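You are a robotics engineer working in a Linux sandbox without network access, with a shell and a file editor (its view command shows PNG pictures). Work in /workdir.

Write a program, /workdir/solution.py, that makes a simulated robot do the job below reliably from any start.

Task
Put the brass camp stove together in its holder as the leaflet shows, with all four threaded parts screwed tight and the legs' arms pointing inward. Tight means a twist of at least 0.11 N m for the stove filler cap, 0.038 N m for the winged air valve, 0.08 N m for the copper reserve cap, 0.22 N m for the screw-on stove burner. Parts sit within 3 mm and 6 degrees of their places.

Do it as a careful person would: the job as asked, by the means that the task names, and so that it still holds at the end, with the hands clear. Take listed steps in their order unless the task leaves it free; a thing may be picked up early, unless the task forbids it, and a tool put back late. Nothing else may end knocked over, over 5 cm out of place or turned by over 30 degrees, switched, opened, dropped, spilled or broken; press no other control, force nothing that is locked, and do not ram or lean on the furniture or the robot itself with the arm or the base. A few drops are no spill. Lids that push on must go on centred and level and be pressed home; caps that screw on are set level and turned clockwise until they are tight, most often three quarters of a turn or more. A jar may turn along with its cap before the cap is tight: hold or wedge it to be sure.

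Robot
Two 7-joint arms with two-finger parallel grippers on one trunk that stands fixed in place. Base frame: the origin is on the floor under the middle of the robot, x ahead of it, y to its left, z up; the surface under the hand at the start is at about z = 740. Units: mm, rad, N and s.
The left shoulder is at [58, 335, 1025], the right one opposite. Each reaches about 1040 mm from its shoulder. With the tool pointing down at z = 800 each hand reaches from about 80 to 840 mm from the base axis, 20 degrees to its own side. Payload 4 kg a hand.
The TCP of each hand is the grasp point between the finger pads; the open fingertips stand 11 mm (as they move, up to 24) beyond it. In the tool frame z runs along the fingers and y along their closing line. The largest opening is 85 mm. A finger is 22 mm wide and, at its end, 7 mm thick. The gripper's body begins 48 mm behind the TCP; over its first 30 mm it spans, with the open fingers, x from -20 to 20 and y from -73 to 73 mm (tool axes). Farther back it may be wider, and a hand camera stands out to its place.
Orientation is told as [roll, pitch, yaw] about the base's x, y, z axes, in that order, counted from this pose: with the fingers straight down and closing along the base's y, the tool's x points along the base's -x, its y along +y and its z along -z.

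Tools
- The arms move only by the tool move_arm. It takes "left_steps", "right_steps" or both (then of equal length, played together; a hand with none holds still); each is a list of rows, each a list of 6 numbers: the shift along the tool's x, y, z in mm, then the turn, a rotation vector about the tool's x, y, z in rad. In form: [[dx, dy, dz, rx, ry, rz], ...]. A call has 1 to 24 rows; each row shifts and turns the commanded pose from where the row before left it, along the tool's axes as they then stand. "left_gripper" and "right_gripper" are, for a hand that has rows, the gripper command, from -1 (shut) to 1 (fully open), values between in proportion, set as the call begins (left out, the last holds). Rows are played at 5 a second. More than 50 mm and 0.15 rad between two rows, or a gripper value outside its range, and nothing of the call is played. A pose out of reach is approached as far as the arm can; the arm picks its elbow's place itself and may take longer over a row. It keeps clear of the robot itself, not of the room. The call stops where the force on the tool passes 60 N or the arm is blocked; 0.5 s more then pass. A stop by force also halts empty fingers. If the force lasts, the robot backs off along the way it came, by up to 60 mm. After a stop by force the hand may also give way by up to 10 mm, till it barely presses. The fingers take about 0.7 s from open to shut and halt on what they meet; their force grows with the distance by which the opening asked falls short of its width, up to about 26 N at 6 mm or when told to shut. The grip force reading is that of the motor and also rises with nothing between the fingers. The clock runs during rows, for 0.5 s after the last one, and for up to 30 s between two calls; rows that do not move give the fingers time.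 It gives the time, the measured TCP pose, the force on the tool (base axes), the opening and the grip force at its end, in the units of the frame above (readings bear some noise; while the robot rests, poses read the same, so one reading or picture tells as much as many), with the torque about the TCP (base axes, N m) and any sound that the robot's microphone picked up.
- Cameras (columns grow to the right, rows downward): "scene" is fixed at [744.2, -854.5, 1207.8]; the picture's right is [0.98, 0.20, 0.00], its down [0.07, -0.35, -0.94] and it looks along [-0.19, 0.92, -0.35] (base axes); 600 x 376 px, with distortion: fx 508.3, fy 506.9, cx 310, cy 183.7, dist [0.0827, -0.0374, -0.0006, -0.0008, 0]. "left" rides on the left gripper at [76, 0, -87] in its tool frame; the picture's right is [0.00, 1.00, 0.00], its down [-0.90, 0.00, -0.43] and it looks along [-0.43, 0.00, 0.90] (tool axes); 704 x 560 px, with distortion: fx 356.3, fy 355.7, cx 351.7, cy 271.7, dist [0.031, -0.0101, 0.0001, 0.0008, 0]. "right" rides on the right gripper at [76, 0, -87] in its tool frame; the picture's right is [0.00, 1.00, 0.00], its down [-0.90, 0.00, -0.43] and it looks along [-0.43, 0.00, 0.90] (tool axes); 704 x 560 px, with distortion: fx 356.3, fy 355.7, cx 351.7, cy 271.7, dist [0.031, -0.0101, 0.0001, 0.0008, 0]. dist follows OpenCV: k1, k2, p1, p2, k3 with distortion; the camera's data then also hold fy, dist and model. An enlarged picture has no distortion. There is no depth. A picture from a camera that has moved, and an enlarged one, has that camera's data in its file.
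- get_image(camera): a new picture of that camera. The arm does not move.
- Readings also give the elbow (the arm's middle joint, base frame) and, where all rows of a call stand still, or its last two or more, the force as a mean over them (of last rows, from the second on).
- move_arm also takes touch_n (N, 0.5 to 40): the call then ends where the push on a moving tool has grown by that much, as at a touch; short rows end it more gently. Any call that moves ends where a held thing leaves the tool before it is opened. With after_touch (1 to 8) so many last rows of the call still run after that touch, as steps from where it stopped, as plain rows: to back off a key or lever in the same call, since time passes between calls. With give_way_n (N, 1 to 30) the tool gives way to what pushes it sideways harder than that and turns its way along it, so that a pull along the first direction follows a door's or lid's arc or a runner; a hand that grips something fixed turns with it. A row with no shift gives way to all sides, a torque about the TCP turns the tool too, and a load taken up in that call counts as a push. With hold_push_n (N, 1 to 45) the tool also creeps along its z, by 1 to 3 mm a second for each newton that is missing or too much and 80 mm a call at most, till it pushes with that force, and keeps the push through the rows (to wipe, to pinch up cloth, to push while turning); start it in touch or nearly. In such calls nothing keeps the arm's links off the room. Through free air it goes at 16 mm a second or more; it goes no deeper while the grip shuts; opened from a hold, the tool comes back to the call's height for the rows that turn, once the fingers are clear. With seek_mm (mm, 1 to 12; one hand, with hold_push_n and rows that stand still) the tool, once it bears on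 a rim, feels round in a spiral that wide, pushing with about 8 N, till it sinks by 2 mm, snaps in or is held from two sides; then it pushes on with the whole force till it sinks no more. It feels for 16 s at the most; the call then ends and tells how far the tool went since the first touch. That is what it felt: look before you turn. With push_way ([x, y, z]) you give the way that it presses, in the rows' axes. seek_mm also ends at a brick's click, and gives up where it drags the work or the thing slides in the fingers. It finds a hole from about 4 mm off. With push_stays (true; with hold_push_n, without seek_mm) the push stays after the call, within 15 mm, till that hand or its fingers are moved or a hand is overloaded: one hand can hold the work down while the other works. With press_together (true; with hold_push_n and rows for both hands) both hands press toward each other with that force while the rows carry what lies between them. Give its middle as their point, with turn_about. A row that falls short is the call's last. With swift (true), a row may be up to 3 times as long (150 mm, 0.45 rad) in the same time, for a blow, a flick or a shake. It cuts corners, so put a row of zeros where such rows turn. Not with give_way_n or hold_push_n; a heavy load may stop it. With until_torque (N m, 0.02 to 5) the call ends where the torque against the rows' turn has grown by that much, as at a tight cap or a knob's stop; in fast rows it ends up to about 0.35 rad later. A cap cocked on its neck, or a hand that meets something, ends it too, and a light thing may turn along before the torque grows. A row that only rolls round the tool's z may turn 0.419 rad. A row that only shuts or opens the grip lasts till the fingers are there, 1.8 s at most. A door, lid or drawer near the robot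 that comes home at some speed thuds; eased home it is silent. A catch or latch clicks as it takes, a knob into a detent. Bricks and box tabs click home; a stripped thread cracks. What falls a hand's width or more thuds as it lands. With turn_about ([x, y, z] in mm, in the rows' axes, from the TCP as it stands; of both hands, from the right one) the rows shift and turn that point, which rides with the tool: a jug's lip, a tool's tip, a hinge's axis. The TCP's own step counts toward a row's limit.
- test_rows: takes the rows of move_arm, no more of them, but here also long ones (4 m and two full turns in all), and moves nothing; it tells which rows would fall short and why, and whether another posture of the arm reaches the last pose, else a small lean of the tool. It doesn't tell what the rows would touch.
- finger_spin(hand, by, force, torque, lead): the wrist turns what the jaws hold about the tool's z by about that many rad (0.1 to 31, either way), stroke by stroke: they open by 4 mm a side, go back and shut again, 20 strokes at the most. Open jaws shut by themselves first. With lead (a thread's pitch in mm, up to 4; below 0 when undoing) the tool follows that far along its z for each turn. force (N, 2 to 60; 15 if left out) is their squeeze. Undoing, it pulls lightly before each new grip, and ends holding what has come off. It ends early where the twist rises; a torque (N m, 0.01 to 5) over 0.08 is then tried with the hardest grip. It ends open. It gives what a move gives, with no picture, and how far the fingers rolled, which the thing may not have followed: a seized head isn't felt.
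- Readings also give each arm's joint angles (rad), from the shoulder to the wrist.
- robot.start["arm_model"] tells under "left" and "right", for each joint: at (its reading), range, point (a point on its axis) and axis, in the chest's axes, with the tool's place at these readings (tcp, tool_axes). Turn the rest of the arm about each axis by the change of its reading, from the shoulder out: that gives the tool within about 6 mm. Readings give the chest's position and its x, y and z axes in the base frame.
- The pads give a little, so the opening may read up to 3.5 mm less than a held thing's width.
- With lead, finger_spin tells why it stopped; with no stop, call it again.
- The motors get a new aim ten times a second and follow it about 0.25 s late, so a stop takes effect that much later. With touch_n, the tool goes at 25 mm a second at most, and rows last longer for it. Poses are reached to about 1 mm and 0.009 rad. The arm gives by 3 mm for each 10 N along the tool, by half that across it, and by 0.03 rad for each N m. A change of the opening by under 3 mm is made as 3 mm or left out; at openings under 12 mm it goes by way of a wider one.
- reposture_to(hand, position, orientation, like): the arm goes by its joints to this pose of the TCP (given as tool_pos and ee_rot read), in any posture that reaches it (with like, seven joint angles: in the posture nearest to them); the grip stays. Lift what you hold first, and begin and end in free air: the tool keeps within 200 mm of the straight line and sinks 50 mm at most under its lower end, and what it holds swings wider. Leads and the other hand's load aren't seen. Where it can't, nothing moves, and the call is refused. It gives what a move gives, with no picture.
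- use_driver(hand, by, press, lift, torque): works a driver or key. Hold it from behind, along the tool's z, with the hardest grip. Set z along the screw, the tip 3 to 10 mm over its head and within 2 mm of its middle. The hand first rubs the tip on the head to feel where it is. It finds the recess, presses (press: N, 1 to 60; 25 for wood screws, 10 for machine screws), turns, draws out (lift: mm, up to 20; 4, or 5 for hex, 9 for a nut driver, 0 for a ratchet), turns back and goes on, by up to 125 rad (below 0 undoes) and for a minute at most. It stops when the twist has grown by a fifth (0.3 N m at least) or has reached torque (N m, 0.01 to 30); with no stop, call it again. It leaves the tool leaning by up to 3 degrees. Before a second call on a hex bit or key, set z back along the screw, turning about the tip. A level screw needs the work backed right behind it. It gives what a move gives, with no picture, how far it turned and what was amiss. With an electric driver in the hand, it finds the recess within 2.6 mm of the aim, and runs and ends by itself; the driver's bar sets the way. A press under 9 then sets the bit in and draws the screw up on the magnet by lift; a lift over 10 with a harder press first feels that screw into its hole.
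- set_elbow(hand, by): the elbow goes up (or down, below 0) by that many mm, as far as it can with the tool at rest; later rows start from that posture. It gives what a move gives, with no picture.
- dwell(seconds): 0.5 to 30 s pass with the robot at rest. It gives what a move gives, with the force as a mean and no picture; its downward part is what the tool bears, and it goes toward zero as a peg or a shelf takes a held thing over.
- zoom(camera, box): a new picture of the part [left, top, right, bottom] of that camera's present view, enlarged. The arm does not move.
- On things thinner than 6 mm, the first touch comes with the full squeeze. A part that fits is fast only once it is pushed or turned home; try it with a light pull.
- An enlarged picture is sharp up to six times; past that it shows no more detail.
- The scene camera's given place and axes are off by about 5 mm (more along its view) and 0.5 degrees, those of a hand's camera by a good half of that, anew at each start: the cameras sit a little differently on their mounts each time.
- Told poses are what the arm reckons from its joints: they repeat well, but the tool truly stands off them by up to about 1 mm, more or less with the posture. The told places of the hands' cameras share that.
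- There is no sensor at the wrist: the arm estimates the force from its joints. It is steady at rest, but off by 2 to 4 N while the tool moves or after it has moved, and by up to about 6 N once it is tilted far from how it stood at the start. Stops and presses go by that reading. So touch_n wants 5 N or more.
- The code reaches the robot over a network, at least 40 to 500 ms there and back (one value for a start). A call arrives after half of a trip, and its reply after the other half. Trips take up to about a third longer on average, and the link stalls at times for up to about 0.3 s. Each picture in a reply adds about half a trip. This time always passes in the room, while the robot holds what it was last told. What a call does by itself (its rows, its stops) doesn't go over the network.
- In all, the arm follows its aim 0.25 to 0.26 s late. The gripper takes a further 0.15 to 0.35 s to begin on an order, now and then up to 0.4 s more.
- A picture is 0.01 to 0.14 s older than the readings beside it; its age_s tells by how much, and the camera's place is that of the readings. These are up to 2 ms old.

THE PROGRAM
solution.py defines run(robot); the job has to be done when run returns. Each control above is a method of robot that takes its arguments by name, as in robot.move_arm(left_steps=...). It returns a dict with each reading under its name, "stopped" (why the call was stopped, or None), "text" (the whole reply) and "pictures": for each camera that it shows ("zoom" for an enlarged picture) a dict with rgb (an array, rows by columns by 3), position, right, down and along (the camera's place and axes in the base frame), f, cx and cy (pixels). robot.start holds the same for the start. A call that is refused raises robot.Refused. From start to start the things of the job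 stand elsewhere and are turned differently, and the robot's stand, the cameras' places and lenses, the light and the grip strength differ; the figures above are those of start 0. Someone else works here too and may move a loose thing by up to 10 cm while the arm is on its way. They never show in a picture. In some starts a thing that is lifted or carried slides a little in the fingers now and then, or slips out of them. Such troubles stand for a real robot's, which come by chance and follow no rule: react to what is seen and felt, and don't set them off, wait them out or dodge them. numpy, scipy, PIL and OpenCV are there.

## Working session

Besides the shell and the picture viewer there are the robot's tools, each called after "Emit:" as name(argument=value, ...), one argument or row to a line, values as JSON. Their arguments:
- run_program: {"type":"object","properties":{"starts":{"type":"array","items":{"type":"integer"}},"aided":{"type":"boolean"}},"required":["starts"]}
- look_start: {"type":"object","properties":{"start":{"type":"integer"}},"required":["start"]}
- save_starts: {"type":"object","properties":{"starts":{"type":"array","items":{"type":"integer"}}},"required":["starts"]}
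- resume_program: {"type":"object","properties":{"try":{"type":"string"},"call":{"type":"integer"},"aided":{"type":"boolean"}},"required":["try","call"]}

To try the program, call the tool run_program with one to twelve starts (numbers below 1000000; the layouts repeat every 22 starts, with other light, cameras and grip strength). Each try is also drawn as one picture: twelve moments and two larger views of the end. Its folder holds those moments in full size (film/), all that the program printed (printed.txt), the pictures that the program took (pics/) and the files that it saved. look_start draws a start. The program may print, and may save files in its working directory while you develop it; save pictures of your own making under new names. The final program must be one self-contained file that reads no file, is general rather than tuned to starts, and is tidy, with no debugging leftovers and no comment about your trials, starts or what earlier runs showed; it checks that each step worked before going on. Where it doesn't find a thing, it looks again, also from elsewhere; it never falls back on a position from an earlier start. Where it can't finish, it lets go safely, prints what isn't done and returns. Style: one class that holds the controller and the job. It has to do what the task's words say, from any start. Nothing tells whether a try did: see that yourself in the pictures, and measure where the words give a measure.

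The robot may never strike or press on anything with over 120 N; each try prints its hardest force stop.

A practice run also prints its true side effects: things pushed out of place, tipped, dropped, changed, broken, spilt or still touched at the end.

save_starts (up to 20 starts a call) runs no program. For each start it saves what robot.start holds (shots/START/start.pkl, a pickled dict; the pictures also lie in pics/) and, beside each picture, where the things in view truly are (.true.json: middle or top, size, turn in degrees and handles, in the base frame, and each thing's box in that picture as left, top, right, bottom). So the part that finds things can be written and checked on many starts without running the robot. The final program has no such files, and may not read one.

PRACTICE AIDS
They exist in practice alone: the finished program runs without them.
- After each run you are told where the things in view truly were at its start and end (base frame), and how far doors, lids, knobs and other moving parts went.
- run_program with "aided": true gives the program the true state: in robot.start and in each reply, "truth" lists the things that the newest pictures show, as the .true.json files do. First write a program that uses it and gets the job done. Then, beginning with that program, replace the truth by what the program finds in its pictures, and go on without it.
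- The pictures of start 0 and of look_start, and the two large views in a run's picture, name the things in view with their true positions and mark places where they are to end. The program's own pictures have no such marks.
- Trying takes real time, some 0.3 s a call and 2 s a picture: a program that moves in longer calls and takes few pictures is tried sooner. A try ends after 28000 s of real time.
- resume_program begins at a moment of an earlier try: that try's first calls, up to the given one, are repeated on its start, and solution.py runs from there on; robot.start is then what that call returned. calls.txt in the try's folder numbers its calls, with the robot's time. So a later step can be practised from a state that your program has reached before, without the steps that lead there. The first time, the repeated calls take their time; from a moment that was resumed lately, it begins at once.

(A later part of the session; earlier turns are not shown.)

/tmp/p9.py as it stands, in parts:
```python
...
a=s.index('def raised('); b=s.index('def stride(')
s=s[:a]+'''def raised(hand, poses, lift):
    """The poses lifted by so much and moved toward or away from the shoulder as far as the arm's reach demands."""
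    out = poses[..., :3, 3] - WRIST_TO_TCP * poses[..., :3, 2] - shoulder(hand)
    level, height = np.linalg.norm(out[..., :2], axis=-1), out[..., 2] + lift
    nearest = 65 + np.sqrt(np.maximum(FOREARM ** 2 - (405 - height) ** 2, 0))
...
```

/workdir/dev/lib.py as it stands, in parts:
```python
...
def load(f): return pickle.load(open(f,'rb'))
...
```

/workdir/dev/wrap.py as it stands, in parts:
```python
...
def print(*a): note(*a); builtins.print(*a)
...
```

Emit:
run_program(
  starts=[110,112,113,115,116,117,118,120,121,122,123,124],
)

```text
start 110: the program ran to its end; ended at 2266 s after 1101 calls; force stops 0; side effects: none; picture: runs/039_start110/film.png
truly, at the start (base frame, mm): spirit cup middle [523.0, -96.0, 746.0], turned -8.0 degrees; inner flame cap middle [821.0, 16.0, 750.0], turned -40.0 degrees; black outer flame cap middle [906.0, -68.0, 755.0], turned -75.0 degrees; stove windshield middle [414.0, 151.0, 787.0], turned -41.0 degrees; stove leg middle [364.0, 110.0, 820.0], turned -131.0 degrees; stove leg middle [402.0, 77.0, 820.0], turned -131.0 degrees; stove leg middle [439.0, 44.0, 820.0], turned -131.0 degrees; iron pot ring middle [526.0, 218.0, 768.0], turned -41.0 degrees; stove filler cap middle [513.0, -177.0, 751.0], turned -140.0 degrees; winged air valve middle [703.0, 121.0, 746.0], turned -3.0 degrees; copper reserve cap middle [831.0, -43.0, 761.0], turned 127.0 degrees; screw-on stove burner middle [587.0, -255.0, 758.0], turned -78.0 degrees; brass stove body middle [610.0, 22.0, 796.0], turned -45.0 degrees; stove burner board middle [731.0, -118.0, 751.0], turned -45.0 degrees; stove frame board middle [467.0, 150.0, 756.0], turned -41.0 degrees
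truly, at the end (base frame, mm): spirit cup middle [601.0, 21.0, 833.0], turned 37.0 degrees; inner flame cap middle [600.0, 20.0, 879.0], turned -92.0 degrees; black outer flame cap middle [600.0, 21.0, 882.0], turned 106.0 degrees; stove windshield middle [600.0, 20.0, 850.0], turned -76.0 degrees; stove leg middle [640.0, 60.0, 851.0], turned 45.0 degrees; stove leg middle [547.0, 35.0, 851.0], turned 165.0 degrees; stove leg middle [615.0, -34.0, 851.0], turned -75.0 degrees; iron pot ring middle [601.0, 20.0, 914.0], turned 15.0 degrees; stove filler cap middle [569.0, -11.0, 828.0], turned -139.0 degrees; winged air valve middle [569.0, -11.0, 842.0], turned -149.0 degrees; copper reserve cap middle [589.0, 64.0, 824.0], turned 87.0 degrees; screw-on stove burner middle [601.0, 20.0, 857.0], turned 134.0 degrees
Setback with the burner: it slipped in the fingers.
Setback with the burner: it slipped in the fingers.
Setback with the windshield: it slipped in the fingers.
The stove is put together.

start 112: the program ran to its end; ended at 1533 s after 922 calls; force stops 0; side effects: none; picture: runs/039_start112/film.png
truly, at the start (base frame, mm): spirit cup middle [670.0, 67.0, 746.0], turned 70.0 degrees; inner flame cap middle [800.0, -44.0, 749.0], turned -35.0 degrees; black outer flame cap middle [551.0, -196.0, 752.0], turned 153.0 degrees; stove windshield middle [430.0, -125.0, 775.0], turned 170.0 degrees; stove leg middle [333.0, 8.0, 820.0], turned -133.0 degrees; stove leg middle [369.0, -26.0, 820.0], turned -133.0 degrees; stove leg middle [406.0, -60.0, 820.0], turned -133.0 degrees; iron pot ring middle [497.0, 112.0, 768.0], turned -43.0 degrees; stove filler cap middle [486.0, -186.0, 751.0], turned 28.0 degrees; winged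 air valve middle [777.0, -360.0, 746.0], turned 18.0 degrees; copper reserve cap middle [631.0, -349.0, 749.0], turned 126.0 degrees; screw-on stove burner middle [789.0, -244.0, 766.0], turned -32.0 degrees; stove frame board middle [436.0, 46.0, 756.0], turned -43.0 degrees; brass stove body middle [610.0, -49.0, 796.0], turned -45.0 degrees; stove burner board middle [714.0, -205.0, 751.0], turned -45.0 degrees; stove leaflet middle [787.0, 187.0, 873.0], turned -40.0 degrees
truly, at the end (base frame, mm): spirit cup middle [602.0, -49.0, 833.0], turned 99.0 degrees; inner flame cap middle [601.0, -49.0, 879.0], turned 38.0 degrees; black outer flame cap middle [601.0, -49.0, 882.0], turned 167.0 degrees; stove windshield middle [601.0, -49.0, 850.0], turned 79.0 degrees; stove leg middle [641.0, -10.0, 851.0], turned 44.0 degrees; stove leg middle [547.0, -34.0, 851.0], turned 164.0 degrees; stove leg middle [615.0, -104.0, 851.0], turned -75.0 degrees; iron pot ring middle [602.0, -48.0, 914.0], turned -165.0 degrees; stove filler cap middle [569.0, -81.0, 828.0], turned 1.0 degrees; winged air valve middle [569.0, -81.0, 842.0], turned -165.0 degrees; copper reserve cap middle [590.0, -6.0, 824.0], turned 74.0 degrees; screw-on stove burner middle [601.0, -49.0, 857.0], turned -92.0 degrees; door lever middle [644.0, 801.0, 1021.0], turned to -0.0 degrees (shut 0.0, open 40.0); light switch rocker middle [837.0, 554.0, 1193.0], turned to 7.0 degrees (shut -7.0, open 7.0)
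truly, parts that move: light switch rocker turns from -7 (shut) to 7 (open) degrees: 7 at the start, 7 to 7 on the way, 7 at the end; door lever turns from 0 (shut) to 40 (open) degrees: -0 at the start, -0 to -0 on the way, -0 at the end
The stove is put together.

start 113: the program ran to its end; ended at 1603 s after 930 calls; force stops 0; side effects: none; picture: runs/039_start113/film.png
truly, at the start (base frame, mm): spirit cup middle [641.0, 184.0, 746.0], turned -138.0 degrees; inner flame cap middle [613.0, -257.0, 749.0], turned -97.0 degrees; black outer flame cap middle [670.0, 119.0, 752.0], turned -27.0 degrees; stove windshield middle [455.0, -71.0, 775.0], turned 34.0 degrees; stove leg middle [286.0, 120.0, 820.0], turned -133.0 degrees; stove leg middle [322.0, 86.0, 820.0], turned -133.0 degrees; stove leg middle [359.0, 52.0, 820.0], turned -133.0 degrees; iron pot ring middle [451.0, 224.0, 768.0], turned -43.0 degrees; stove filler cap middle [454.0, 17.0, 751.0], turned -139.0 degrees; winged air valve middle [579.0, -105.0, 758.0], turned -39.0 degrees; copper reserve cap middle [396.0, -35.0, 749.0], turned 1.0 degrees; screw-on stove burner middle [709.0, 32.0, 768.0], turned -173.0 degrees; stove frame board middle [389.0, 158.0, 756.0], turned -43.0 degrees; brass stove body middle [575.0, 57.0, 796.0], turned -45.0 degrees; stove leaflet middle [783.0, 274.0, 873.0], turned -39.0 degrees; stove burner board middle [679.0, -99.0, 751.0], turned -45.0 degrees
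truly, at the end (base frame, mm): spirit cup middle [566.0, 57.0, 833.0], turned -108.0 degrees; black outer flame cap middle [566.0, 57.0, 882.0], turned -12.0 degrees; stove windshield middle [566.0, 56.0, 850.0], turned 21.0 degrees; stove leg middle [605.0, 96.0, 851.0], turned 44.0 degrees; stove leg middle [512.0, 71.0, 851.0], turned 164.0 degrees; stove leg middle [580.0, 2.0, 851.0], turned -76.0 degrees; iron pot ring middle [565.0, 56.0, 914.0], turned -45.0 degrees; stove filler cap middle [534.0, 25.0, 828.0], turned -88.0 degrees; winged air valve middle [534.0, 25.0, 842.0], turned 165.0 degrees; copper reserve cap middle [554.0, 100.0, 824.0], turned -74.0 degrees; screw-on stove burner middle [566.0, 57.0, 857.0], turned -91.0 degrees; light switch rocker middle [802.0, 660.0, 1193.0], turned to 7.0 degrees (shut -7.0, open 7.0)
truly, parts that move: light switch rocker turns from -7 (shut) to 7 (open) degrees: 7 at the start, 7 to 7 on the way, 7 at the end
Setback with the reserve cap: it slipped in the fingers.
The stove is put together.

start 115: the program ran to its end; ended at 1574 s after 900 calls; force stops 0; side effects: none; picture: runs/039_start115/film.png
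truly, at the start (base frame, mm): spirit cup middle [404.0, 226.0, 758.0], turned -80.0 degrees; inner flame cap middle [234.0, -200.0, 749.0], turned 119.0 degrees; black outer flame cap middle [580.0, -66.0, 752.0], turned 178.0 degrees; stove windshield middle [308.0, -27.0, 775.0], turned -51.0 degrees; stove leg middle [322.0, 216.0, 820.0], turned 179.0 degrees; stove leg middle [320.0, 166.0, 820.0], turned 179.0 degrees; stove leg middle [319.0, 116.0, 820.0], turned 179.0 degrees; iron pot ring middle [509.0, 162.0, 768.0], turned -91.0 degrees; stove filler cap middle [581.0, -192.0, 751.0], turned -129.0 degrees; winged air valve middle [357.0, -290.0, 746.0], turned 24.0 degrees; copper reserve cap middle [471.0, -292.0, 749.0], turned 110.0 degrees; screw-on stove burner middle [569.0, 16.0, 757.0], turned 101.0 degrees; stove burner board middle [410.0, -200.0, 751.0], turned -90.0 degrees; brass stove body middle [447.0, -16.0, 796.0], turned -90.0 degrees; stove frame board middle [419.0, 164.0, 756.0], turned -91.0 degrees; green t-shirt middle [710.0, -384.0, 775.0], its own corners (two of the hem, then the upper outer ends) [[715.0, -303.0, 742.0], [733.0, -379.0, 741.0], [612.0, -400.0, 741.0], [783.0, -323.0, 743.0]], the middle of its top edge [658.0, -476.0, 742.0], 17% lying open
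truly, at the end (base frame, mm): spirit cup middle [440.0, -10.0, 833.0], turned -20.0 degrees; black outer flame cap middle [440.0, -10.0, 882.0], turned -167.0 degrees; stove windshield middle [440.0, -9.0, 850.0], turned -37.0 degrees; stove leg middle [496.0, -10.0, 851.0], turned 0.0 degrees; stove leg middle [412.0, 39.0, 851.0], turned 120.0 degrees; stove leg middle [411.0, -58.0, 851.0], turned -120.0 degrees; iron pot ring middle [440.0, -10.0, 914.0], turned -29.0 degrees; stove filler cap middle [395.0, -10.0, 828.0], turned -147.0 degrees; winged air valve middle [395.0, -10.0, 842.0], turned 30.0 degrees; copper reserve cap middle [462.0, 29.0, 824.0], turned 166.0 degrees; screw-on stove burner middle [440.0, -10.0, 857.0], turned -50.0 degrees; green t-shirt middle [710.0, -384.0, 775.0], its own corners (two of the hem, then the upper outer ends) [[715.0, -303.0, 742.0], [733.0, -379.0, 741.0], [612.0, -400.0, 741.0], [783.0, -323.0, 743.0]], the middle of its top edge [658.0, -476.0, 742.0], 17% lying open; stove burner board middle [410.0, -199.0, 751.0], turned -90.0 degrees
The stove is put together.

start 116: the program ran to its end; ended at 935 s after 467 calls; force stops 2, the hardest at 64 N; side effects: none; picture: runs/039_start116/film.png
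truly, at the start (base frame, mm): spirit cup middle [430.0, 1.0, 746.0], turned -60.0 degrees; inner flame cap middle [824.0, -114.0, 749.0], turned 0.0 degrees; black outer flame cap middle [778.0, -143.0, 764.0], turned 8.0 degrees; stove windshield middle [386.0, 209.0, 787.0], turned -44.0 degrees; stove leg middle [335.0, 170.0, 820.0], turned -134.0 degrees; stove leg middle [371.0, 136.0, 820.0], turned -134.0 degrees; stove leg middle [407.0, 101.0, 820.0], turned -134.0 degrees; iron pot ring middle [501.0, 271.0, 768.0], turned -44.0 degrees; stove filler cap middle [701.0, 151.0, 751.0], turned 125.0 degrees; winged air valve middle [561.0, -45.0, 746.0], turned 101.0 degrees; copper reserve cap middle [727.0, 29.0, 761.0], turned -30.0 degrees; screw-on stove burner middle [530.0, 30.0, 764.0], turned -153.0 degrees; brass stove body middle [610.0, 93.0, 796.0], turned -45.0 degrees; stove burner board middle [737.0, -87.0, 751.0], turned -33.0 degrees; stove frame board middle [439.0, 206.0, 756.0], turned -44.0 degrees; stove leaflet middle [824.0, 292.0, 873.0], turned -35.0 degrees
truly, at the end (base frame, mm): spirit cup middle [430.0, 1.0, 746.0], turned -60.0 degrees; inner flame cap middle [824.0, -114.0, 749.0], turned 0.0 degrees; black outer flame cap middle [778.0, -143.0, 764.0], turned 8.0 degrees; stove windshield middle [386.0, 209.0, 787.0], turned -44.0 degrees; stove leg middle [335.0, 170.0, 820.0], turned -134.0 degrees; stove leg middle [371.0, 136.0, 820.0], turned -134.0 degrees; stove leg middle [407.0, 101.0, 820.0], turned -134.0 degrees; iron pot ring middle [501.0, 271.0, 768.0], turned -44.0 degrees; stove filler cap middle [663.0, -12.0, 830.0], turned 10.0 degrees; winged air valve middle [561.0, -45.0, 746.0], turned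 101.0 degrees; screw-on stove burner middle [530.0, 30.0, 764.0], turned -153.0 degrees; stove frame board middle [439.0, 206.0, 756.0], turned -44.0 degrees
Setback with the filler cap: it is no longer where it was.
Setback with the reserve cap: it does not go onto its seat.
Stopped: the reserve cap was not found.
Not done: seating the reserve cap, seating the air valve, seating the spirit cup, seating the burner, seating the inner flame cap, seating the outer flame cap, seating the windshield, seating the leg, seating the leg, seating the leg, seating the pot ring.

start 117: the program ran to its end; ended at 2086 s after 1037 calls; force stops 0; side effects: none; picture: runs/039_start117/film.png
truly, at the start (base frame, mm): spirit cup middle [586.0, -17.0, 746.0], turned 163.0 degrees; inner flame cap middle [705.0, -168.0, 761.0], turned 90.0 degrees; black outer flame cap middle [979.0, -23.0, 752.0], turned -133.0 degrees; stove windshield middle [529.0, 168.0, 787.0], turned 54.0 degrees; stove leg middle [467.0, 127.0, 820.0], turned -132.0 degrees; stove leg middle [504.0, 93.0, 820.0], turned -132.0 degrees; stove leg middle [541.0, 60.0, 820.0], turned -132.0 degrees; iron pot ring middle [631.0, 232.0, 768.0], turned -42.0 degrees; stove filler cap middle [861.0, 103.0, 751.0], turned 158.0 degrees; winged air valve middle [698.0, -267.0, 746.0], turned -168.0 degrees; copper reserve cap middle [959.0, -143.0, 749.0], turned 11.0 degrees; screw-on stove burner middle [627.0, -130.0, 757.0], turned 56.0 degrees; brass stove body middle [716.0, 57.0, 796.0], turned -45.0 degrees; stove frame board middle [571.0, 166.0, 756.0], turned -42.0 degrees; stove burner board middle [826.0, -147.0, 751.0], turned -44.0 degrees
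truly, at the end (base frame, mm): spirit cup middle [707.0, 56.0, 833.0], turned 163.0 degrees; inner flame cap middle [707.0, 57.0, 879.0], turned 45.0 degrees; black outer flame cap middle [707.0, 57.0, 882.0], turned -166.0 degrees; stove windshield middle [708.0, 57.0, 850.0], turned 129.0 degrees; stove leg middle [747.0, 96.0, 851.0], turned 47.0 degrees; stove leg middle [653.0, 72.0, 851.0], turned 165.0 degrees; stove leg middle [721.0, 3.0, 851.0], turned -75.0 degrees; iron pot ring middle [707.0, 57.0, 914.0], turned -165.0 degrees; stove filler cap middle [675.0, 25.0, 828.0], turned -177.0 degrees; winged air valve middle [675.0, 25.0, 842.0], turned 135.0 degrees; screw-on stove burner middle [707.0, 57.0, 857.0], turned 1.0 degrees
Setback with the filler cap: it is no longer where it was.
Setback with the burner: it slipped in the fingers.
The stove is put together.

start 118: the program ran to its end; ended at 1597 s after 949 calls; force stops 0; side effects: none; picture: runs/039_start118/film.png
truly, at the start (base frame, mm): spirit cup middle [428.0, 168.0, 758.0], turned 114.0 degrees; inner flame cap middle [764.0, 130.0, 749.0], turned 119.0 degrees; black outer flame cap middle [542.0, -58.0, 752.0], turned -133.0 degrees; stove windshield middle [453.0, 49.0, 775.0], turned 138.0 degrees; stove leg middle [324.0, 171.0, 820.0], turned -135.0 degrees; stove leg middle [360.0, 135.0, 820.0], turned -135.0 degrees; stove leg middle [395.0, 100.0, 820.0], turned -135.0 degrees; iron pot ring middle [492.0, 269.0, 768.0], turned -45.0 degrees; stove filler cap middle [689.0, 169.0, 751.0], turned 11.0 degrees; winged air valve middle [664.0, -64.0, 758.0], turned 102.0 degrees; copper reserve cap middle [754.0, -35.0, 761.0], turned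 -3.0 degrees; screw-on stove burner middle [528.0, 18.0, 757.0], turned 130.0 degrees; stove frame board middle [429.0, 205.0, 756.0], turned -45.0 degrees; brass stove body middle [610.0, 93.0, 796.0], turned -45.0 degrees; stove leaflet middle [817.0, 340.0, 873.0], turned -61.0 degrees
truly, at the end (base frame, mm): spirit cup middle [601.0, 92.0, 833.0], turned 22.0 degrees; inner flame cap middle [602.0, 92.0, 879.0], turned 146.0 degrees; black outer flame cap middle [601.0, 91.0, 882.0], turned -118.0 degrees; stove windshield middle [601.0, 91.0, 850.0], turned 153.0 degrees; stove leg middle [642.0, 131.0, 851.0], turned 45.0 degrees; stove leg middle [547.0, 107.0, 851.0], turned 164.0 degrees; stove leg middle [615.0, 38.0, 851.0], turned -76.0 degrees; iron pot ring middle [601.0, 91.0, 914.0], turned -45.0 degrees; stove filler cap middle [569.0, 60.0, 828.0], turned 35.0 degrees; winged air valve middle [569.0, 60.0, 842.0], turned 150.0 degrees; copper reserve cap middle [590.0, 135.0, 824.0], turned 49.0 degrees; screw-on stove burner middle [601.0, 92.0, 857.0], turned -112.0 degrees; stove frame board middle [429.0, 205.0, 756.0], turned -45.0 degrees
Setback with the spirit cup: it is no longer where it was.
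Setback with the inner flame cap: the hand has no room the way it holds it.
The stove is put together.

start 120: the program ran to its end; ended at 1493 s after 871 calls; force stops 0; side effects: none; picture: runs/039_start120/film.png
truly, at the start (base frame, mm): spirit cup middle [418.0, 14.0, 746.0], turned -132.0 degrees; inner flame cap middle [742.0, -165.0, 749.0], turned -37.0 degrees; black outer flame cap middle [746.0, 78.0, 752.0], turned -117.0 degrees; stove windshield middle [375.0, 152.0, 787.0], turned 33.0 degrees; stove leg middle [292.0, 133.0, 820.0], turned -135.0 degrees; stove leg middle [327.0, 97.0, 820.0], turned -135.0 degrees; stove leg middle [362.0, 62.0, 820.0], turned -135.0 degrees; iron pot ring middle [461.0, 230.0, 768.0], turned -45.0 degrees; stove filler cap middle [426.0, -74.0, 751.0], turned 126.0 degrees; winged air valve middle [491.0, -79.0, 746.0], turned -107.0 degrees; copper reserve cap middle [633.0, -142.0, 761.0], turned -35.0 degrees; screw-on stove burner middle [502.0, -138.0, 757.0], turned 96.0 degrees; brass stove body middle [575.0, 57.0, 796.0], turned -45.0 degrees; stove frame board middle [397.0, 166.0, 756.0], turned -45.0 degrees; stove leaflet middle [777.0, 296.0, 873.0], turned -41.0 degrees; stove burner board middle [679.0, -99.0, 751.0], turned -45.0 degrees
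truly, at the end (base frame, mm): spirit cup middle [566.0, 57.0, 833.0], turned -132.0 degrees; inner flame cap middle [566.0, 57.0, 879.0], turned -142.0 degrees; black outer flame cap middle [566.0, 57.0, 882.0], turned -132.0 degrees; stove windshield middle [566.0, 58.0, 850.0], turned 18.0 degrees; stove leg middle [605.0, 96.0, 851.0], turned 45.0 degrees; stove leg middle [511.0, 71.0, 851.0], turned 164.0 degrees; stove leg middle [580.0, 3.0, 851.0], turned -76.0 degrees; iron pot ring middle [566.0, 56.0, 914.0], turned -105.0 degrees; stove filler cap middle [533.0, 25.0, 828.0], turned 81.0 degrees; winged air valve middle [533.0, 25.0, 842.0], turned -135.0 degrees; copper reserve cap middle [554.0, 100.0, 824.0], turned 16.0 degrees; screw-on stove burner middle [565.0, 57.0, 857.0], turned 10.0 degrees
Setback with the burner: it slipped in the fingers.
The stove is put together.

start 121: the program ran to its end; ended at 1533 s after 909 calls; force stops 0; side effects: none; picture: runs/039_start121/film.png
truly, at the start (base frame, mm): spirit cup middle [473.0, 99.0, 758.0], turned -132.0 degrees; inner flame cap middle [785.0, -292.0, 761.0], turned 41.0 degrees; black outer flame cap middle [711.0, -376.0, 752.0], turned -9.0 degrees; stove windshield middle [384.0, -47.0, 782.0], turned -143.0 degrees; stove leg middle [432.0, 25.0, 820.0], turned -130.0 degrees; stove leg middle [471.0, -7.0, 820.0], turned -130.0 degrees; stove leg middle [509.0, -39.0, 820.0], turned -130.0 degrees; iron pot ring middle [591.0, 138.0, 768.0], turned -40.0 degrees; stove filler cap middle [629.0, -286.0, 751.0], turned 42.0 degrees; winged air valve middle [562.0, -89.0, 746.0], turned 56.0 degrees; copper reserve cap middle [530.0, -141.0, 749.0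], turned 61.0 degrees; screw-on stove burner middle [950.0, -184.0, 757.0], turned 119.0 degrees; stove frame board middle [533.0, 69.0, 756.0], turned -40.0 degrees; brass stove body middle [681.0, -49.0, 796.0], turned -45.0 degrees
truly, at the end (base frame, mm): spirit cup middle [671.0, -49.0, 833.0], turned 168.0 degrees; inner flame cap middle [672.0, -49.0, 879.0], turned 70.0 degrees; black outer flame cap middle [672.0, -50.0, 882.0], turned -25.0 degrees; stove windshield middle [671.0, -49.0, 850.0], turned 150.0 degrees; stove leg middle [712.0, -10.0, 851.0], turned 45.0 degrees; stove leg middle [618.0, -35.0, 851.0], turned 164.0 degrees; stove leg middle [686.0, -104.0, 851.0], turned -76.0 degrees; iron pot ring middle [672.0, -50.0, 914.0], turned -46.0 degrees; stove filler cap middle [640.0, -81.0, 828.0], turned 65.0 degrees; winged air valve middle [640.0, -81.0, 842.0], turned 44.0 degrees; copper reserve cap middle [660.0, -6.0, 824.0], turned 109.0 degrees; screw-on stove burner middle [672.0, -50.0, 857.0], turned 0.0 degrees; door lever middle [715.0, 801.0, 1021.0], turned to -0.0 degrees (shut 0.0, open 40.0)
truly, parts that move: door lever turns from 0 (shut) to 40 (open) degrees: -0 at the start, -0 to -0 on the way, -0 at the end
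The stove is put together.

start 122: the program ran to its end; ended at 1610 s after 878 calls; force stops 0; side effects: none; picture: runs/039_start122/film.png
truly, at the start (base frame, mm): spirit cup middle [456.0, -78.0, 746.0], turned -53.0 degrees; inner flame cap middle [686.0, -264.0, 749.0], turned -59.0 degrees; black outer flame cap middle [714.0, 83.0, 752.0], turned -78.0 degrees; stove windshield middle [383.0, 134.0, 787.0], turned -47.0 degrees; stove leg middle [330.0, 98.0, 820.0], turned -137.0 degrees; stove leg middle [364.0, 61.0, 820.0], turned -137.0 degrees; stove leg middle [399.0, 25.0, 820.0], turned -137.0 degrees; iron pot ring middle [502.0, 190.0, 768.0], turned -47.0 degrees; stove filler cap middle [791.0, -244.0, 751.0], turned 170.0 degrees; winged air valve middle [530.0, -153.0, 746.0], turned 144.0 degrees; copper reserve cap middle [901.0, -73.0, 749.0], turned 6.0 degrees; screw-on stove burner middle [546.0, -126.0, 757.0], turned -117.0 degrees; stove frame board middle [436.0, 129.0, 756.0], turned -47.0 degrees; brass stove body middle [610.0, 22.0, 796.0], turned -45.0 degrees; stove burner board middle [744.0, -117.0, 751.0], turned -40.0 degrees
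truly, at the end (base frame, mm): spirit cup middle [601.0, 21.0, 833.0], turned -129.0 degrees; inner flame cap middle [601.0, 22.0, 879.0], turned -60.0 degrees; black outer flame cap middle [601.0, 21.0, 882.0], turned -78.0 degrees; stove windshield middle [601.0, 21.0, 850.0], turned -2.0 degrees; stove leg middle [640.0, 61.0, 851.0], turned 45.0 degrees; stove leg middle [547.0, 35.0, 851.0], turned 165.0 degrees; stove leg middle [615.0, -32.0, 851.0], turned -75.0 degrees; iron pot ring middle [600.0, 23.0, 914.0], turned 15.0 degrees; stove filler cap middle [569.0, -10.0, 828.0], turned 158.0 degrees; winged air valve middle [569.0, -10.0, 842.0], turned -165.0 degrees; copper reserve cap middle [589.0, 65.0, 824.0], turned -22.0 degrees; screw-on stove burner middle [601.0, 22.0, 857.0], turned -135.0 degrees; door lever middle [644.0, 872.0, 1021.0], turned to -0.0 degrees (shut 0.0, open 40.0)
truly, parts that move: door lever turns from 0 (shut) to 40 (open) degrees: -0 at the start, -0 to -0 on the way, -0 at the end
The stove is put together.

start 123: the program ran to its end; ended at 1498 s after 877 calls; force stops 0; side effects: none; picture: runs/039_start123/film.png
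truly, at the start (base frame, mm): spirit cup middle [381.0, 134.0, 758.0], turned -177.0 degrees; inner flame cap middle [569.0, -248.0, 749.0], turned 11.0 degrees; black outer flame cap middle [568.0, -81.0, 758.0], turned -36.0 degrees; stove windshield middle [357.0, -50.0, 781.0], turned 24.0 degrees; stove leg middle [295.0, 109.0, 820.0], turned -132.0 degrees; stove leg middle [332.0, 75.0, 820.0], turned -132.0 degrees; stove leg middle [369.0, 42.0, 820.0], turned -132.0 degrees; iron pot ring middle [458.0, 215.0, 768.0], turned -42.0 degrees; stove filler cap middle [424.0, -91.0, 751.0], turned 103.0 degrees; winged air valve middle [509.0, -210.0, 746.0], turned -75.0 degrees; copper reserve cap middle [498.0, -144.0, 749.0], turned -118.0 degrees; screw-on stove burner middle [839.0, -105.0, 758.0], turned -177.0 degrees; stove frame board middle [398.0, 148.0, 756.0], turned -42.0 degrees; brass stove body middle [575.0, 57.0, 796.0], turned -45.0 degrees; stove leaflet middle [752.0, 262.0, 873.0], turned -50.0 degrees; stove burner board middle [678.0, -97.0, 751.0], turned -44.0 degrees
truly, at the end (base frame, mm): spirit cup middle [566.0, 57.0, 833.0], turned -110.0 degrees; black outer flame cap middle [566.0, 57.0, 882.0], turned 66.0 degrees; stove windshield middle [566.0, 56.0, 850.0], turned 53.0 degrees; stove leg middle [606.0, 96.0, 851.0], turned 44.0 degrees; stove leg middle [512.0, 71.0, 851.0], turned 164.0 degrees; stove leg middle [579.0, 2.0, 851.0], turned -75.0 degrees; iron pot ring middle [566.0, 56.0, 914.0], turned -46.0 degrees; stove filler cap middle [534.0, 25.0, 828.0], turned 131.0 degrees; winged air valve middle [534.0, 25.0, 842.0], turned 173.0 degrees; copper reserve cap middle [555.0, 100.0, 824.0], turned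 -135.0 degrees; screw-on stove burner middle [566.0, 57.0, 857.0], turned -97.0 degrees; light switch rocker middle [802.0, 660.0, 1193.0], turned to 7.0 degrees (shut -7.0, open 7.0)
truly, parts that move: light switch rocker turns from -7 (shut) to 7 (open) degrees: 7 at the start, 7 to 7 on the way, 7 at the end
The stove is put together.

start 124: the program ran to its end; ended at 3434 s after 1597 calls; force stops 0; side effects: none; picture: runs/039_start124/film.png
truly, at the start (base frame, mm): spirit cup middle [439.0, -160.0, 746.0], turned -57.0 degrees; inner flame cap middle [629.0, 69.0, 749.0], turned 77.0 degrees; black outer flame cap middle [491.0, -80.0, 752.0], turned -82.0 degrees; stove windshield middle [407.0, 93.0, 787.0], turned -47.0 degrees; stove leg middle [354.0, 58.0, 820.0], turned -137.0 degrees; stove leg middle [388.0, 21.0, 820.0], turned -137.0 degrees; stove leg middle [422.0, -16.0, 820.0], turned -137.0 degrees; iron pot ring middle [526.0, 148.0, 768.0], turned -47.0 degrees; stove filler cap middle [841.0, -91.0, 751.0], turned -81.0 degrees; winged air valve middle [524.0, -149.0, 746.0], turned -23.0 degrees; copper reserve cap middle [690.0, -114.0, 751.0], turned -135.0 degrees; screw-on stove burner middle [579.0, -316.0, 757.0], turned 1.0 degrees; stove frame board middle [460.0, 87.0, 756.0], turned -47.0 degrees; brass stove body middle [610.0, -49.0, 796.0], turned -45.0 degrees
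truly, at the end (base frame, mm): spirit cup middle [495.0, -6.0, 834.0], turned -69.0 degrees; inner flame cap middle [496.0, -9.0, 880.0], turned -39.0 degrees; black outer flame cap middle [495.0, -9.0, 883.0], turned -171.0 degrees; stove windshield middle [497.0, -6.0, 851.0], turned -166.0 degrees; stove leg middle [461.0, 25.0, 755.0], turned -83.0 degrees; stove leg middle [478.0, 45.0, 854.0], turned 109.0 degrees; stove leg middle [628.0, -103.0, 750.0], turned 74.0 degrees; iron pot ring middle [526.0, 148.0, 768.0], turned -47.0 degrees; stove filler cap middle [452.0, 2.0, 829.0], turned -82.0 degrees; winged air valve middle [452.0, 2.0, 843.0], turned 125.0 degrees; copper reserve cap middle [525.0, 28.0, 826.0], turned -129.0 degrees; screw-on stove burner middle [496.0, -7.0, 858.0], turned -169.0 degrees; door lever middle [644.0, 801.0, 1021.0], turned to -0.0 degrees (shut 0.0, open 40.0); light switch rocker middle [837.0, 554.0, 1193.0], turned to 7.0 degrees (shut -7.0, open 7.0)
truly, parts that move: light switch rocker turns from -7 (shut) to 7 (open) degrees: 7 at the start, 7 to 7 on the way, 7 at the end; door lever turns from 0 (shut) to 40 (open) degrees: -0 at the start, -0 to -0 on the way, -0 at the end
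Setback with the leg: it does not go onto its seat.
Setback with the leg: it does not go onto its seat.
Setback with the leg: it slipped in the fingers.
Stopped: the leg was not found.
Not done: seating the leg, seating the pot ring.
```

View /workdir/runs/039_start116/film.png

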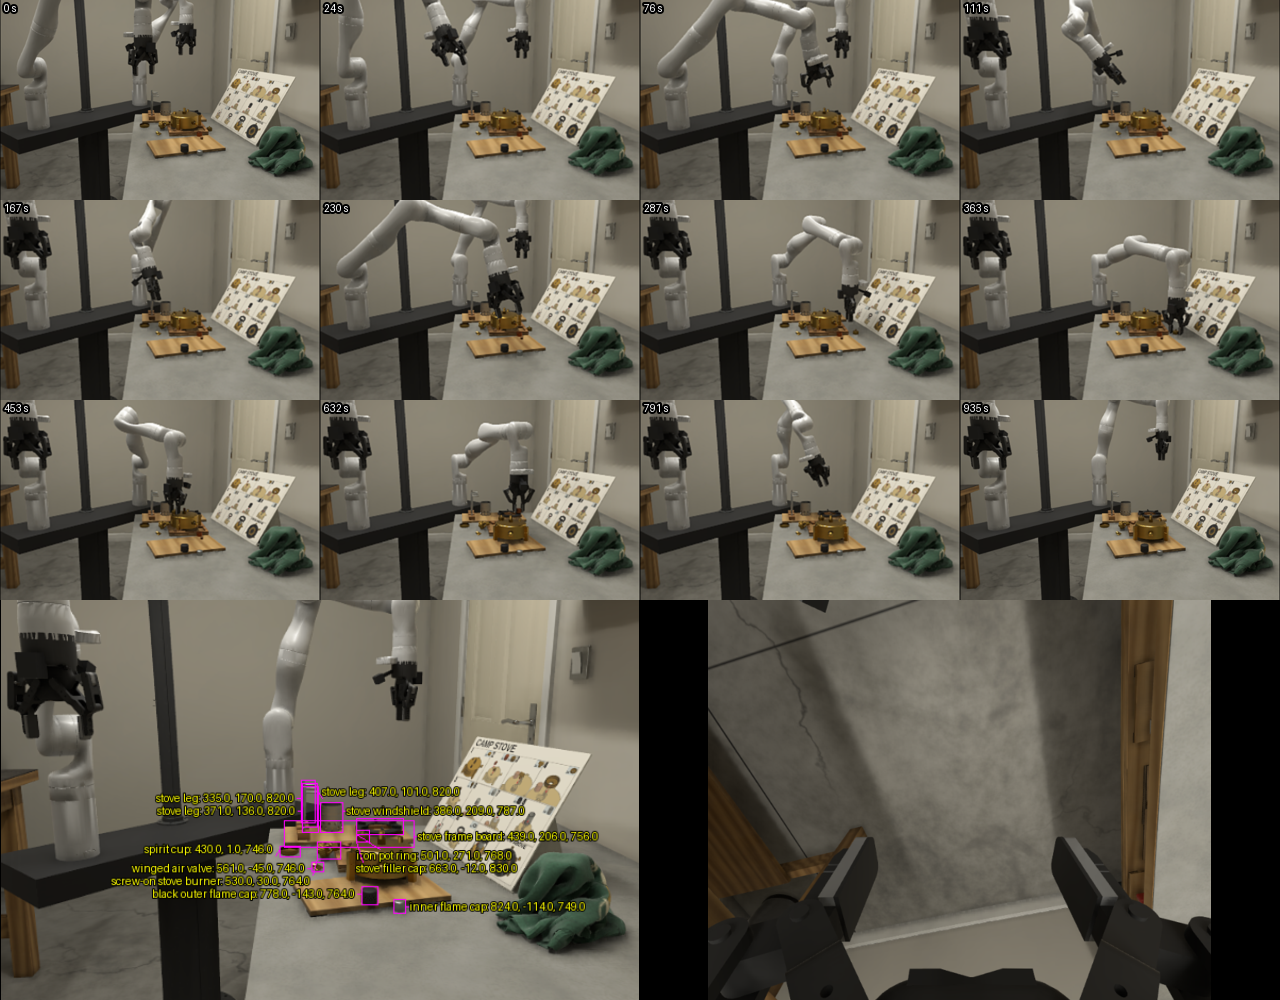

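View /workdir/runs/039_start124/film.png

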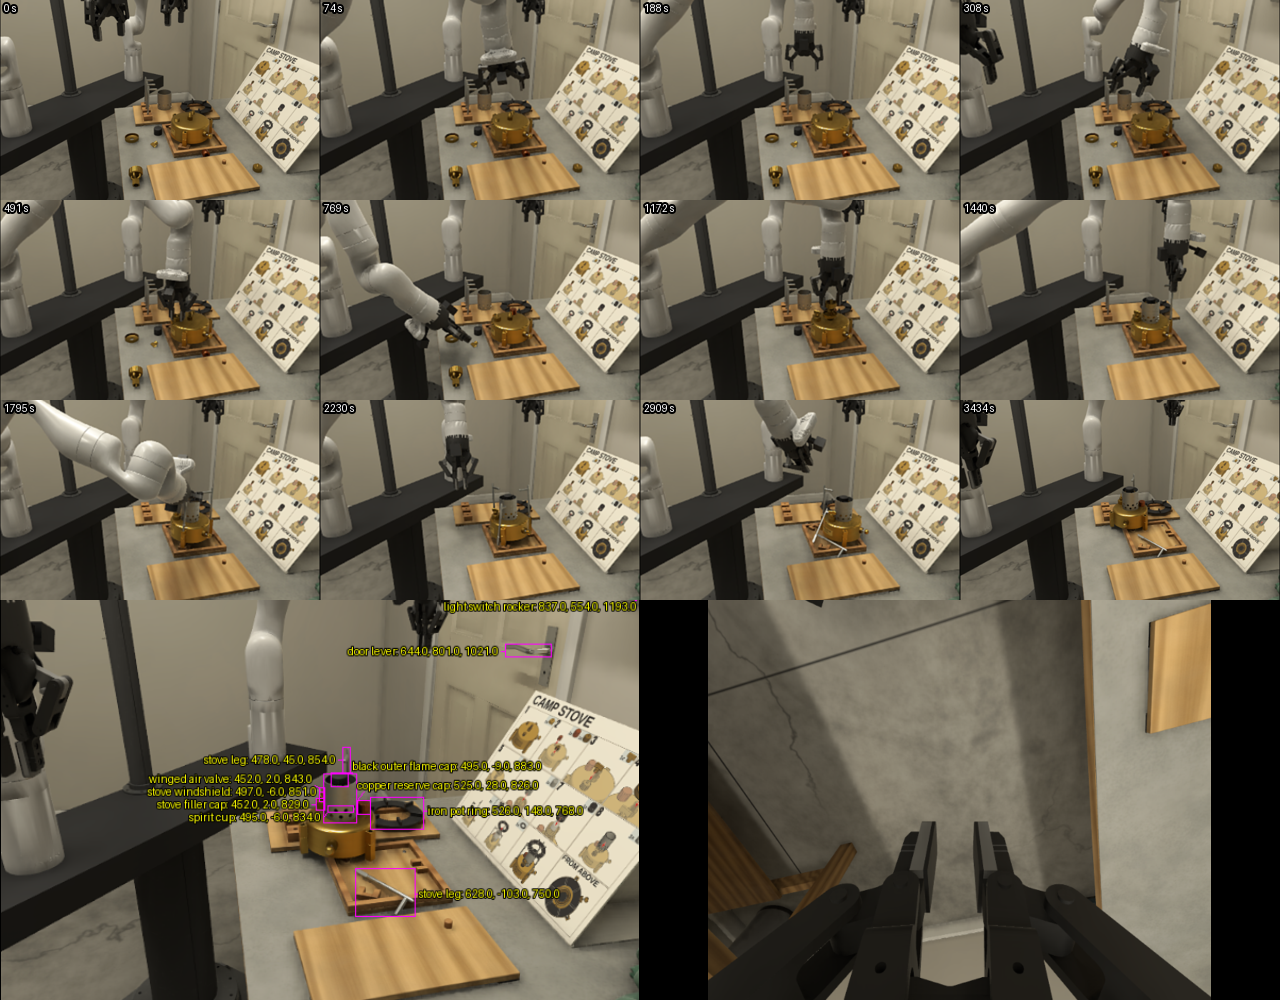

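```bash
cd /workdir/runs/039_start116 && ls; ls pics | tail -50 | tr '\n' ' '; awk '$2>425 && $2<670' calls.txt | head -5 | cut -c1-250; grep -n -i -E "stop|force" calls.txt | head -20 | cut -c1-200
```

```text
calls.txt
film
film.png
pics
printed.txt
solution.py
435_zoom.json 435_zoom.png 438_zoom.json 438_zoom.png 441_zoom.json 441_zoom.png 445_zoom.json 445_zoom.png 448_zoom.json 448_zoom.png 451_zoom.json 451_zoom.png 454_zoom.json 454_zoom.png 457_zoom.json 457_zoom.png 460_zoom.json 460_zoom.png 464_zoom.json 464_zoom.png 467_zoom.json 467_zoom.png 471_zoom.json 471_zoom.png 474_zoom.json 474_zoom.png 478_zoom.json 478_zoom.png 481_zoom.json 481_zoom.png 484_zoom.json 484_zoom.png 488_zoom.json 488_zoom.png 491_zoom.json 491_zoom.png 494_zoom.json 494_zoom.png 497_zoom.json 497_zoom.png 500_zoom.json 500_zoom.png 503_zoom.json 503_zoom.png 506_zoom.json 506_zoom.png 509_zoom.json 509_zoom.png 513_zoom.json 513_zoom.png 211 425.7 s move_arm
212 429.6 s move_arm
213 431.0 s move_arm
214 432.3 s move_arm
215 436.9 s move_arm
```

```bash
cd /workdir/runs/039_start116 && awk '$2>440 && $2<700 {printf "%s:%s:%s ", $1,$2,substr($4,1,1)}' calls.txt; echo; cat > /tmp/tl.py <<'E'
import sys,glob,cv2,numpy as np,json
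d='/workdir/runs/'+sys.argv[1]; a,b=int(sys.argv[2]),int(sys.argv[3]); cols=int(sys.argv[4]); w=int(sys.argv[5]); only=sys.argv[6] if len(sys.argv)>6 else None
zc=[l.split() for l in open(d+'/calls.txt') if l.split()[-1]=='zoom']
F=sorted(glob.glob(d+'/pics/*_zoom.png'),key=lambda f:int(f.split('/')[-1].split('_')[0]))
assert len(F)==len(zc),(len(F),len(zc))
ims=[]
for z,f in zip(zc,F):
    if a<=int(z[0])<=b:
        j=json.load(open(f[:-4]+'.json')); scene=j['position'][1]<-700
        if only=='scene' and not scene: continue
        im=cv2.resize(cv2.imread(f),(w,int(w*.75)),interpolation=cv2.INTER_AREA); cv2.putText(im,f'{z[0]} {z[1]}s',(5,22),0,.7,(255,255,0),2); ims.append(im)
ims+=[0*ims[0]]*(-len(ims)%cols)
cv2.imwrite('/tmp/a.png',np.vstack([np.hstack(ims[i:i+cols]) for i in range(0,len(ims),cols)])); print(len(ims))
E
python3 /tmp/tl.py 039_start116 225 330 5 340
```

```text
218:443.1:m 219:445.4:m 220:447.4:m 221:452.0:m 222:452.8:m 223:454.1:m 224:458.1:m 225:459.6:m 226:460.8:m 227:465.5:m 228:466.4:m 229:467.8:m 230:469.3:m 231:471.1:m 232:472.1:m 233:474.0:m 234:475.1:m 235:476.2:m 236:477.4:m 237:478.6:m 238:479.9:m 239:481.2:m 240:482.3:d 241:482.5:z 242:484.7:m 243:485.9:d 244:486.0:z 245:486.3:z 246:488.5:m 247:489.7:d 248:489.9:z 249:492.3:m 250:493.5:d 251:493.6:z 252:497.0:m 253:498.1:d 254:498.3:z 255:499.4:m 256:501.7:m 257:502.6:m 258:503.5:m 259:504.4:m 260:505.6:m 261:507.1:m 262:510.5:m 263:511.7:d 264:511.9:z 265:512.2:z 266:513.6:m 267:514.4:m 268:515.3:m 269:516.2:m 270:517.6:m 271:534.8:m 272:535.9:m 273:537.3:m 274:538.4:m 275:539.5:m 276:540.6:d 277:540.8:z 278:541.1:z 279:542.4:m 280:543.2:m 281:544.1:m 282:544.9:m 283:546.4:m 284:563.6:m 285:564.7:m 286:566.0:m 287:567.0:m 288:567.9:m 289:569.1:d 290:569.3:z 291:569.5:z 292:570.7:m 293:571.6:m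 294:572.4:m 295:573.4:m 296:575.2:m 297:581.7:m 298:582.8:m 299:584.1:m 300:585.4:m 301:589.2:m 302:590.8:m 303:592.8:m 304:600.2:r 305:606.0:m 306:607.7:m 307:608.8:m 308:611.0:m 309:612.2:m 310:613.6:m 311:614.8:d 312:614.9:z 313:617.5:m 314:618.7:d 315:618.9:z 316:621.6:m 317:622.8:d 318:622.9:z 319:624.1:m 320:626.6:m 321:627.4:m 322:628.3:m 323:629.2:m 324:630.6:m 325:632.1:m 326:635.1:m 327:636.2:d 328:636.4:z 329:636.6:z 330:637.8:m 331:638.7:m 332:639.5:m 333:640.4:m 334:642.5:m 335:643.8:m 336:645.0:m 337:646.2:m 338:647.4:d 339:647.5:z 340:649.7:m 341:650.9:d 342:651.1:z 343:658.5:m 344:659.6:d 345:659.8:z 346:667.1:m 347:668.2:d 348:668.4:z 349:669.8:m 350:687.3:r 351:691.5:m 352:692.8:d 353:693.0:z 354:697.4:m 355:698.6:d 356:698.8:z 
20
```

View /tmp/a.png

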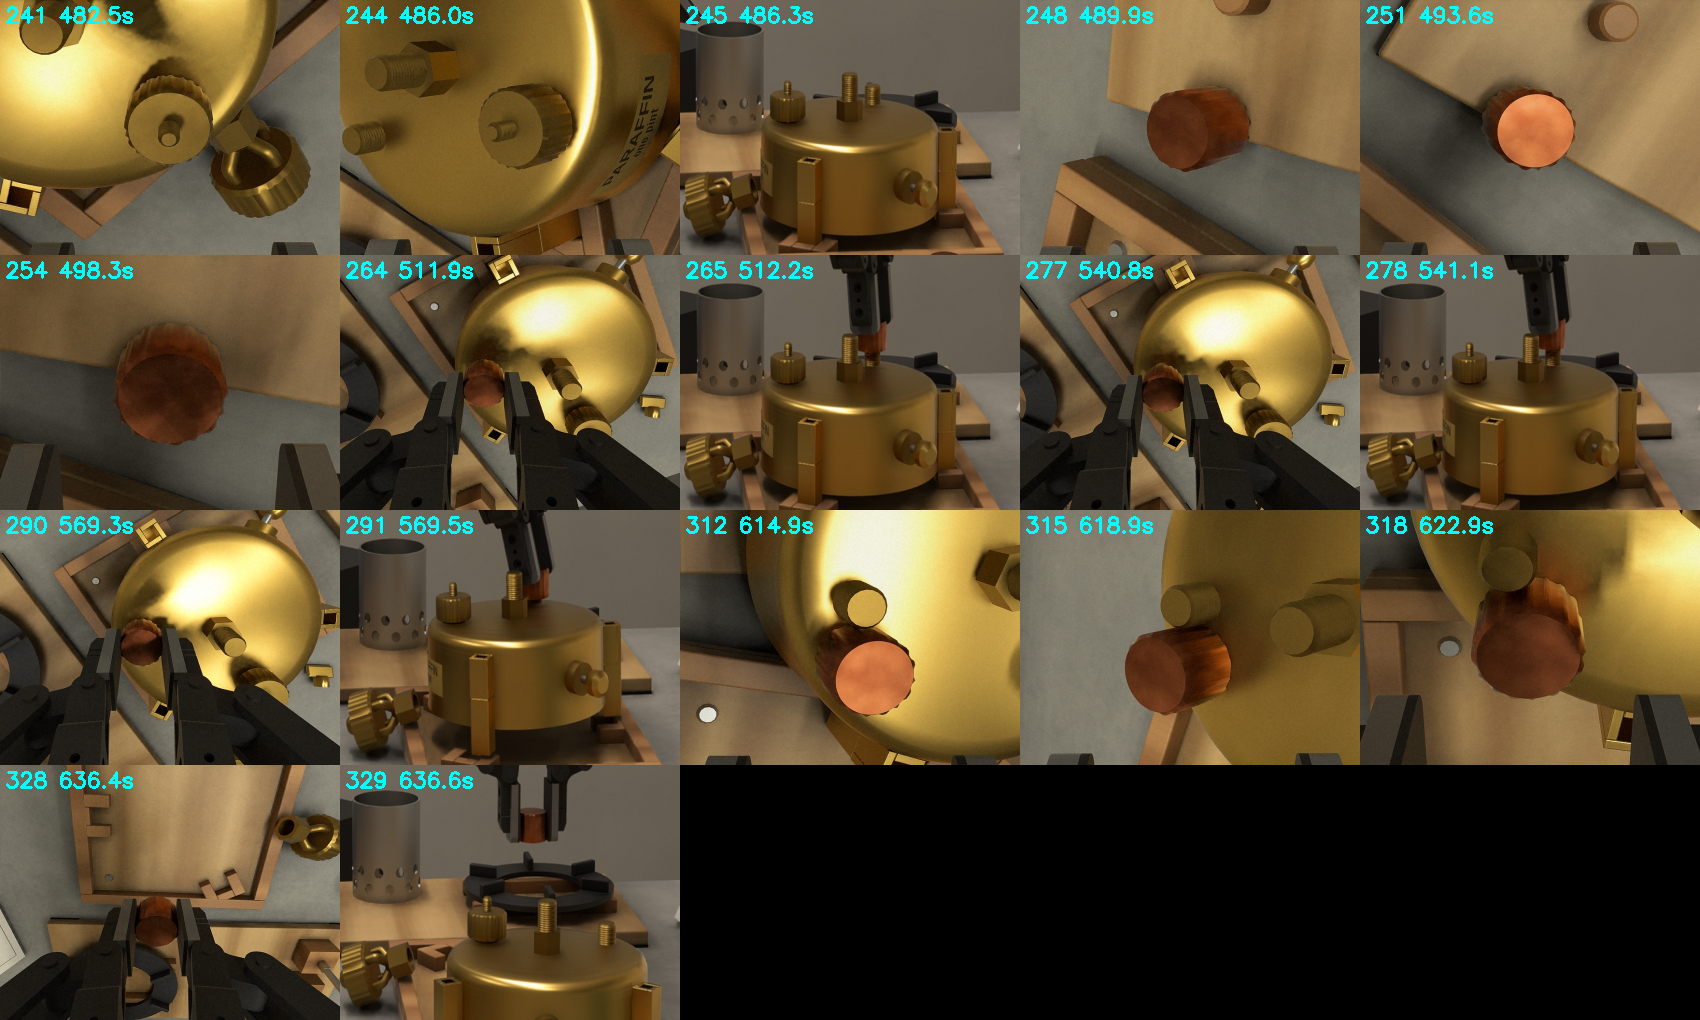

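```bash
cd /workdir && python3 /tmp/tl.py 039_start116 264 291 3 620 scene; cp /tmp/a.png /tmp/b.png; python3 /tmp/tl.py 039_start124 780 1130 6 300 scene; awk '$2>1500 && $2<2100' runs/039_start124/calls.txt | awk 'NR>1{d=$2-p; if(d>5 && $4=="move_arm") printf "%s:%s(%.0f) ", $1,$2,d} {p=$2}'
```

```text
3
18
924:1573.3(17) 937:1602.7(18) 950:1632.4(17) 957:1659.3(15) 968:1681.5(12) 972:1697.7(11) 981:1738.6(31) 997:1762.5(5) 1006:1794.6(18) 1015:1820.0(17) 1024:1835.5(8) 1028:1845.7(6) 1040:1871.0(10) 1043:1883.2(11) 1052:1923.2(31) 1069:1949.4(5) 1078:1970.3(6) 1096:2007.9(18) 1107:2031.7(10) 1110:2045.1(12) 1119:2087.3(32) 
```

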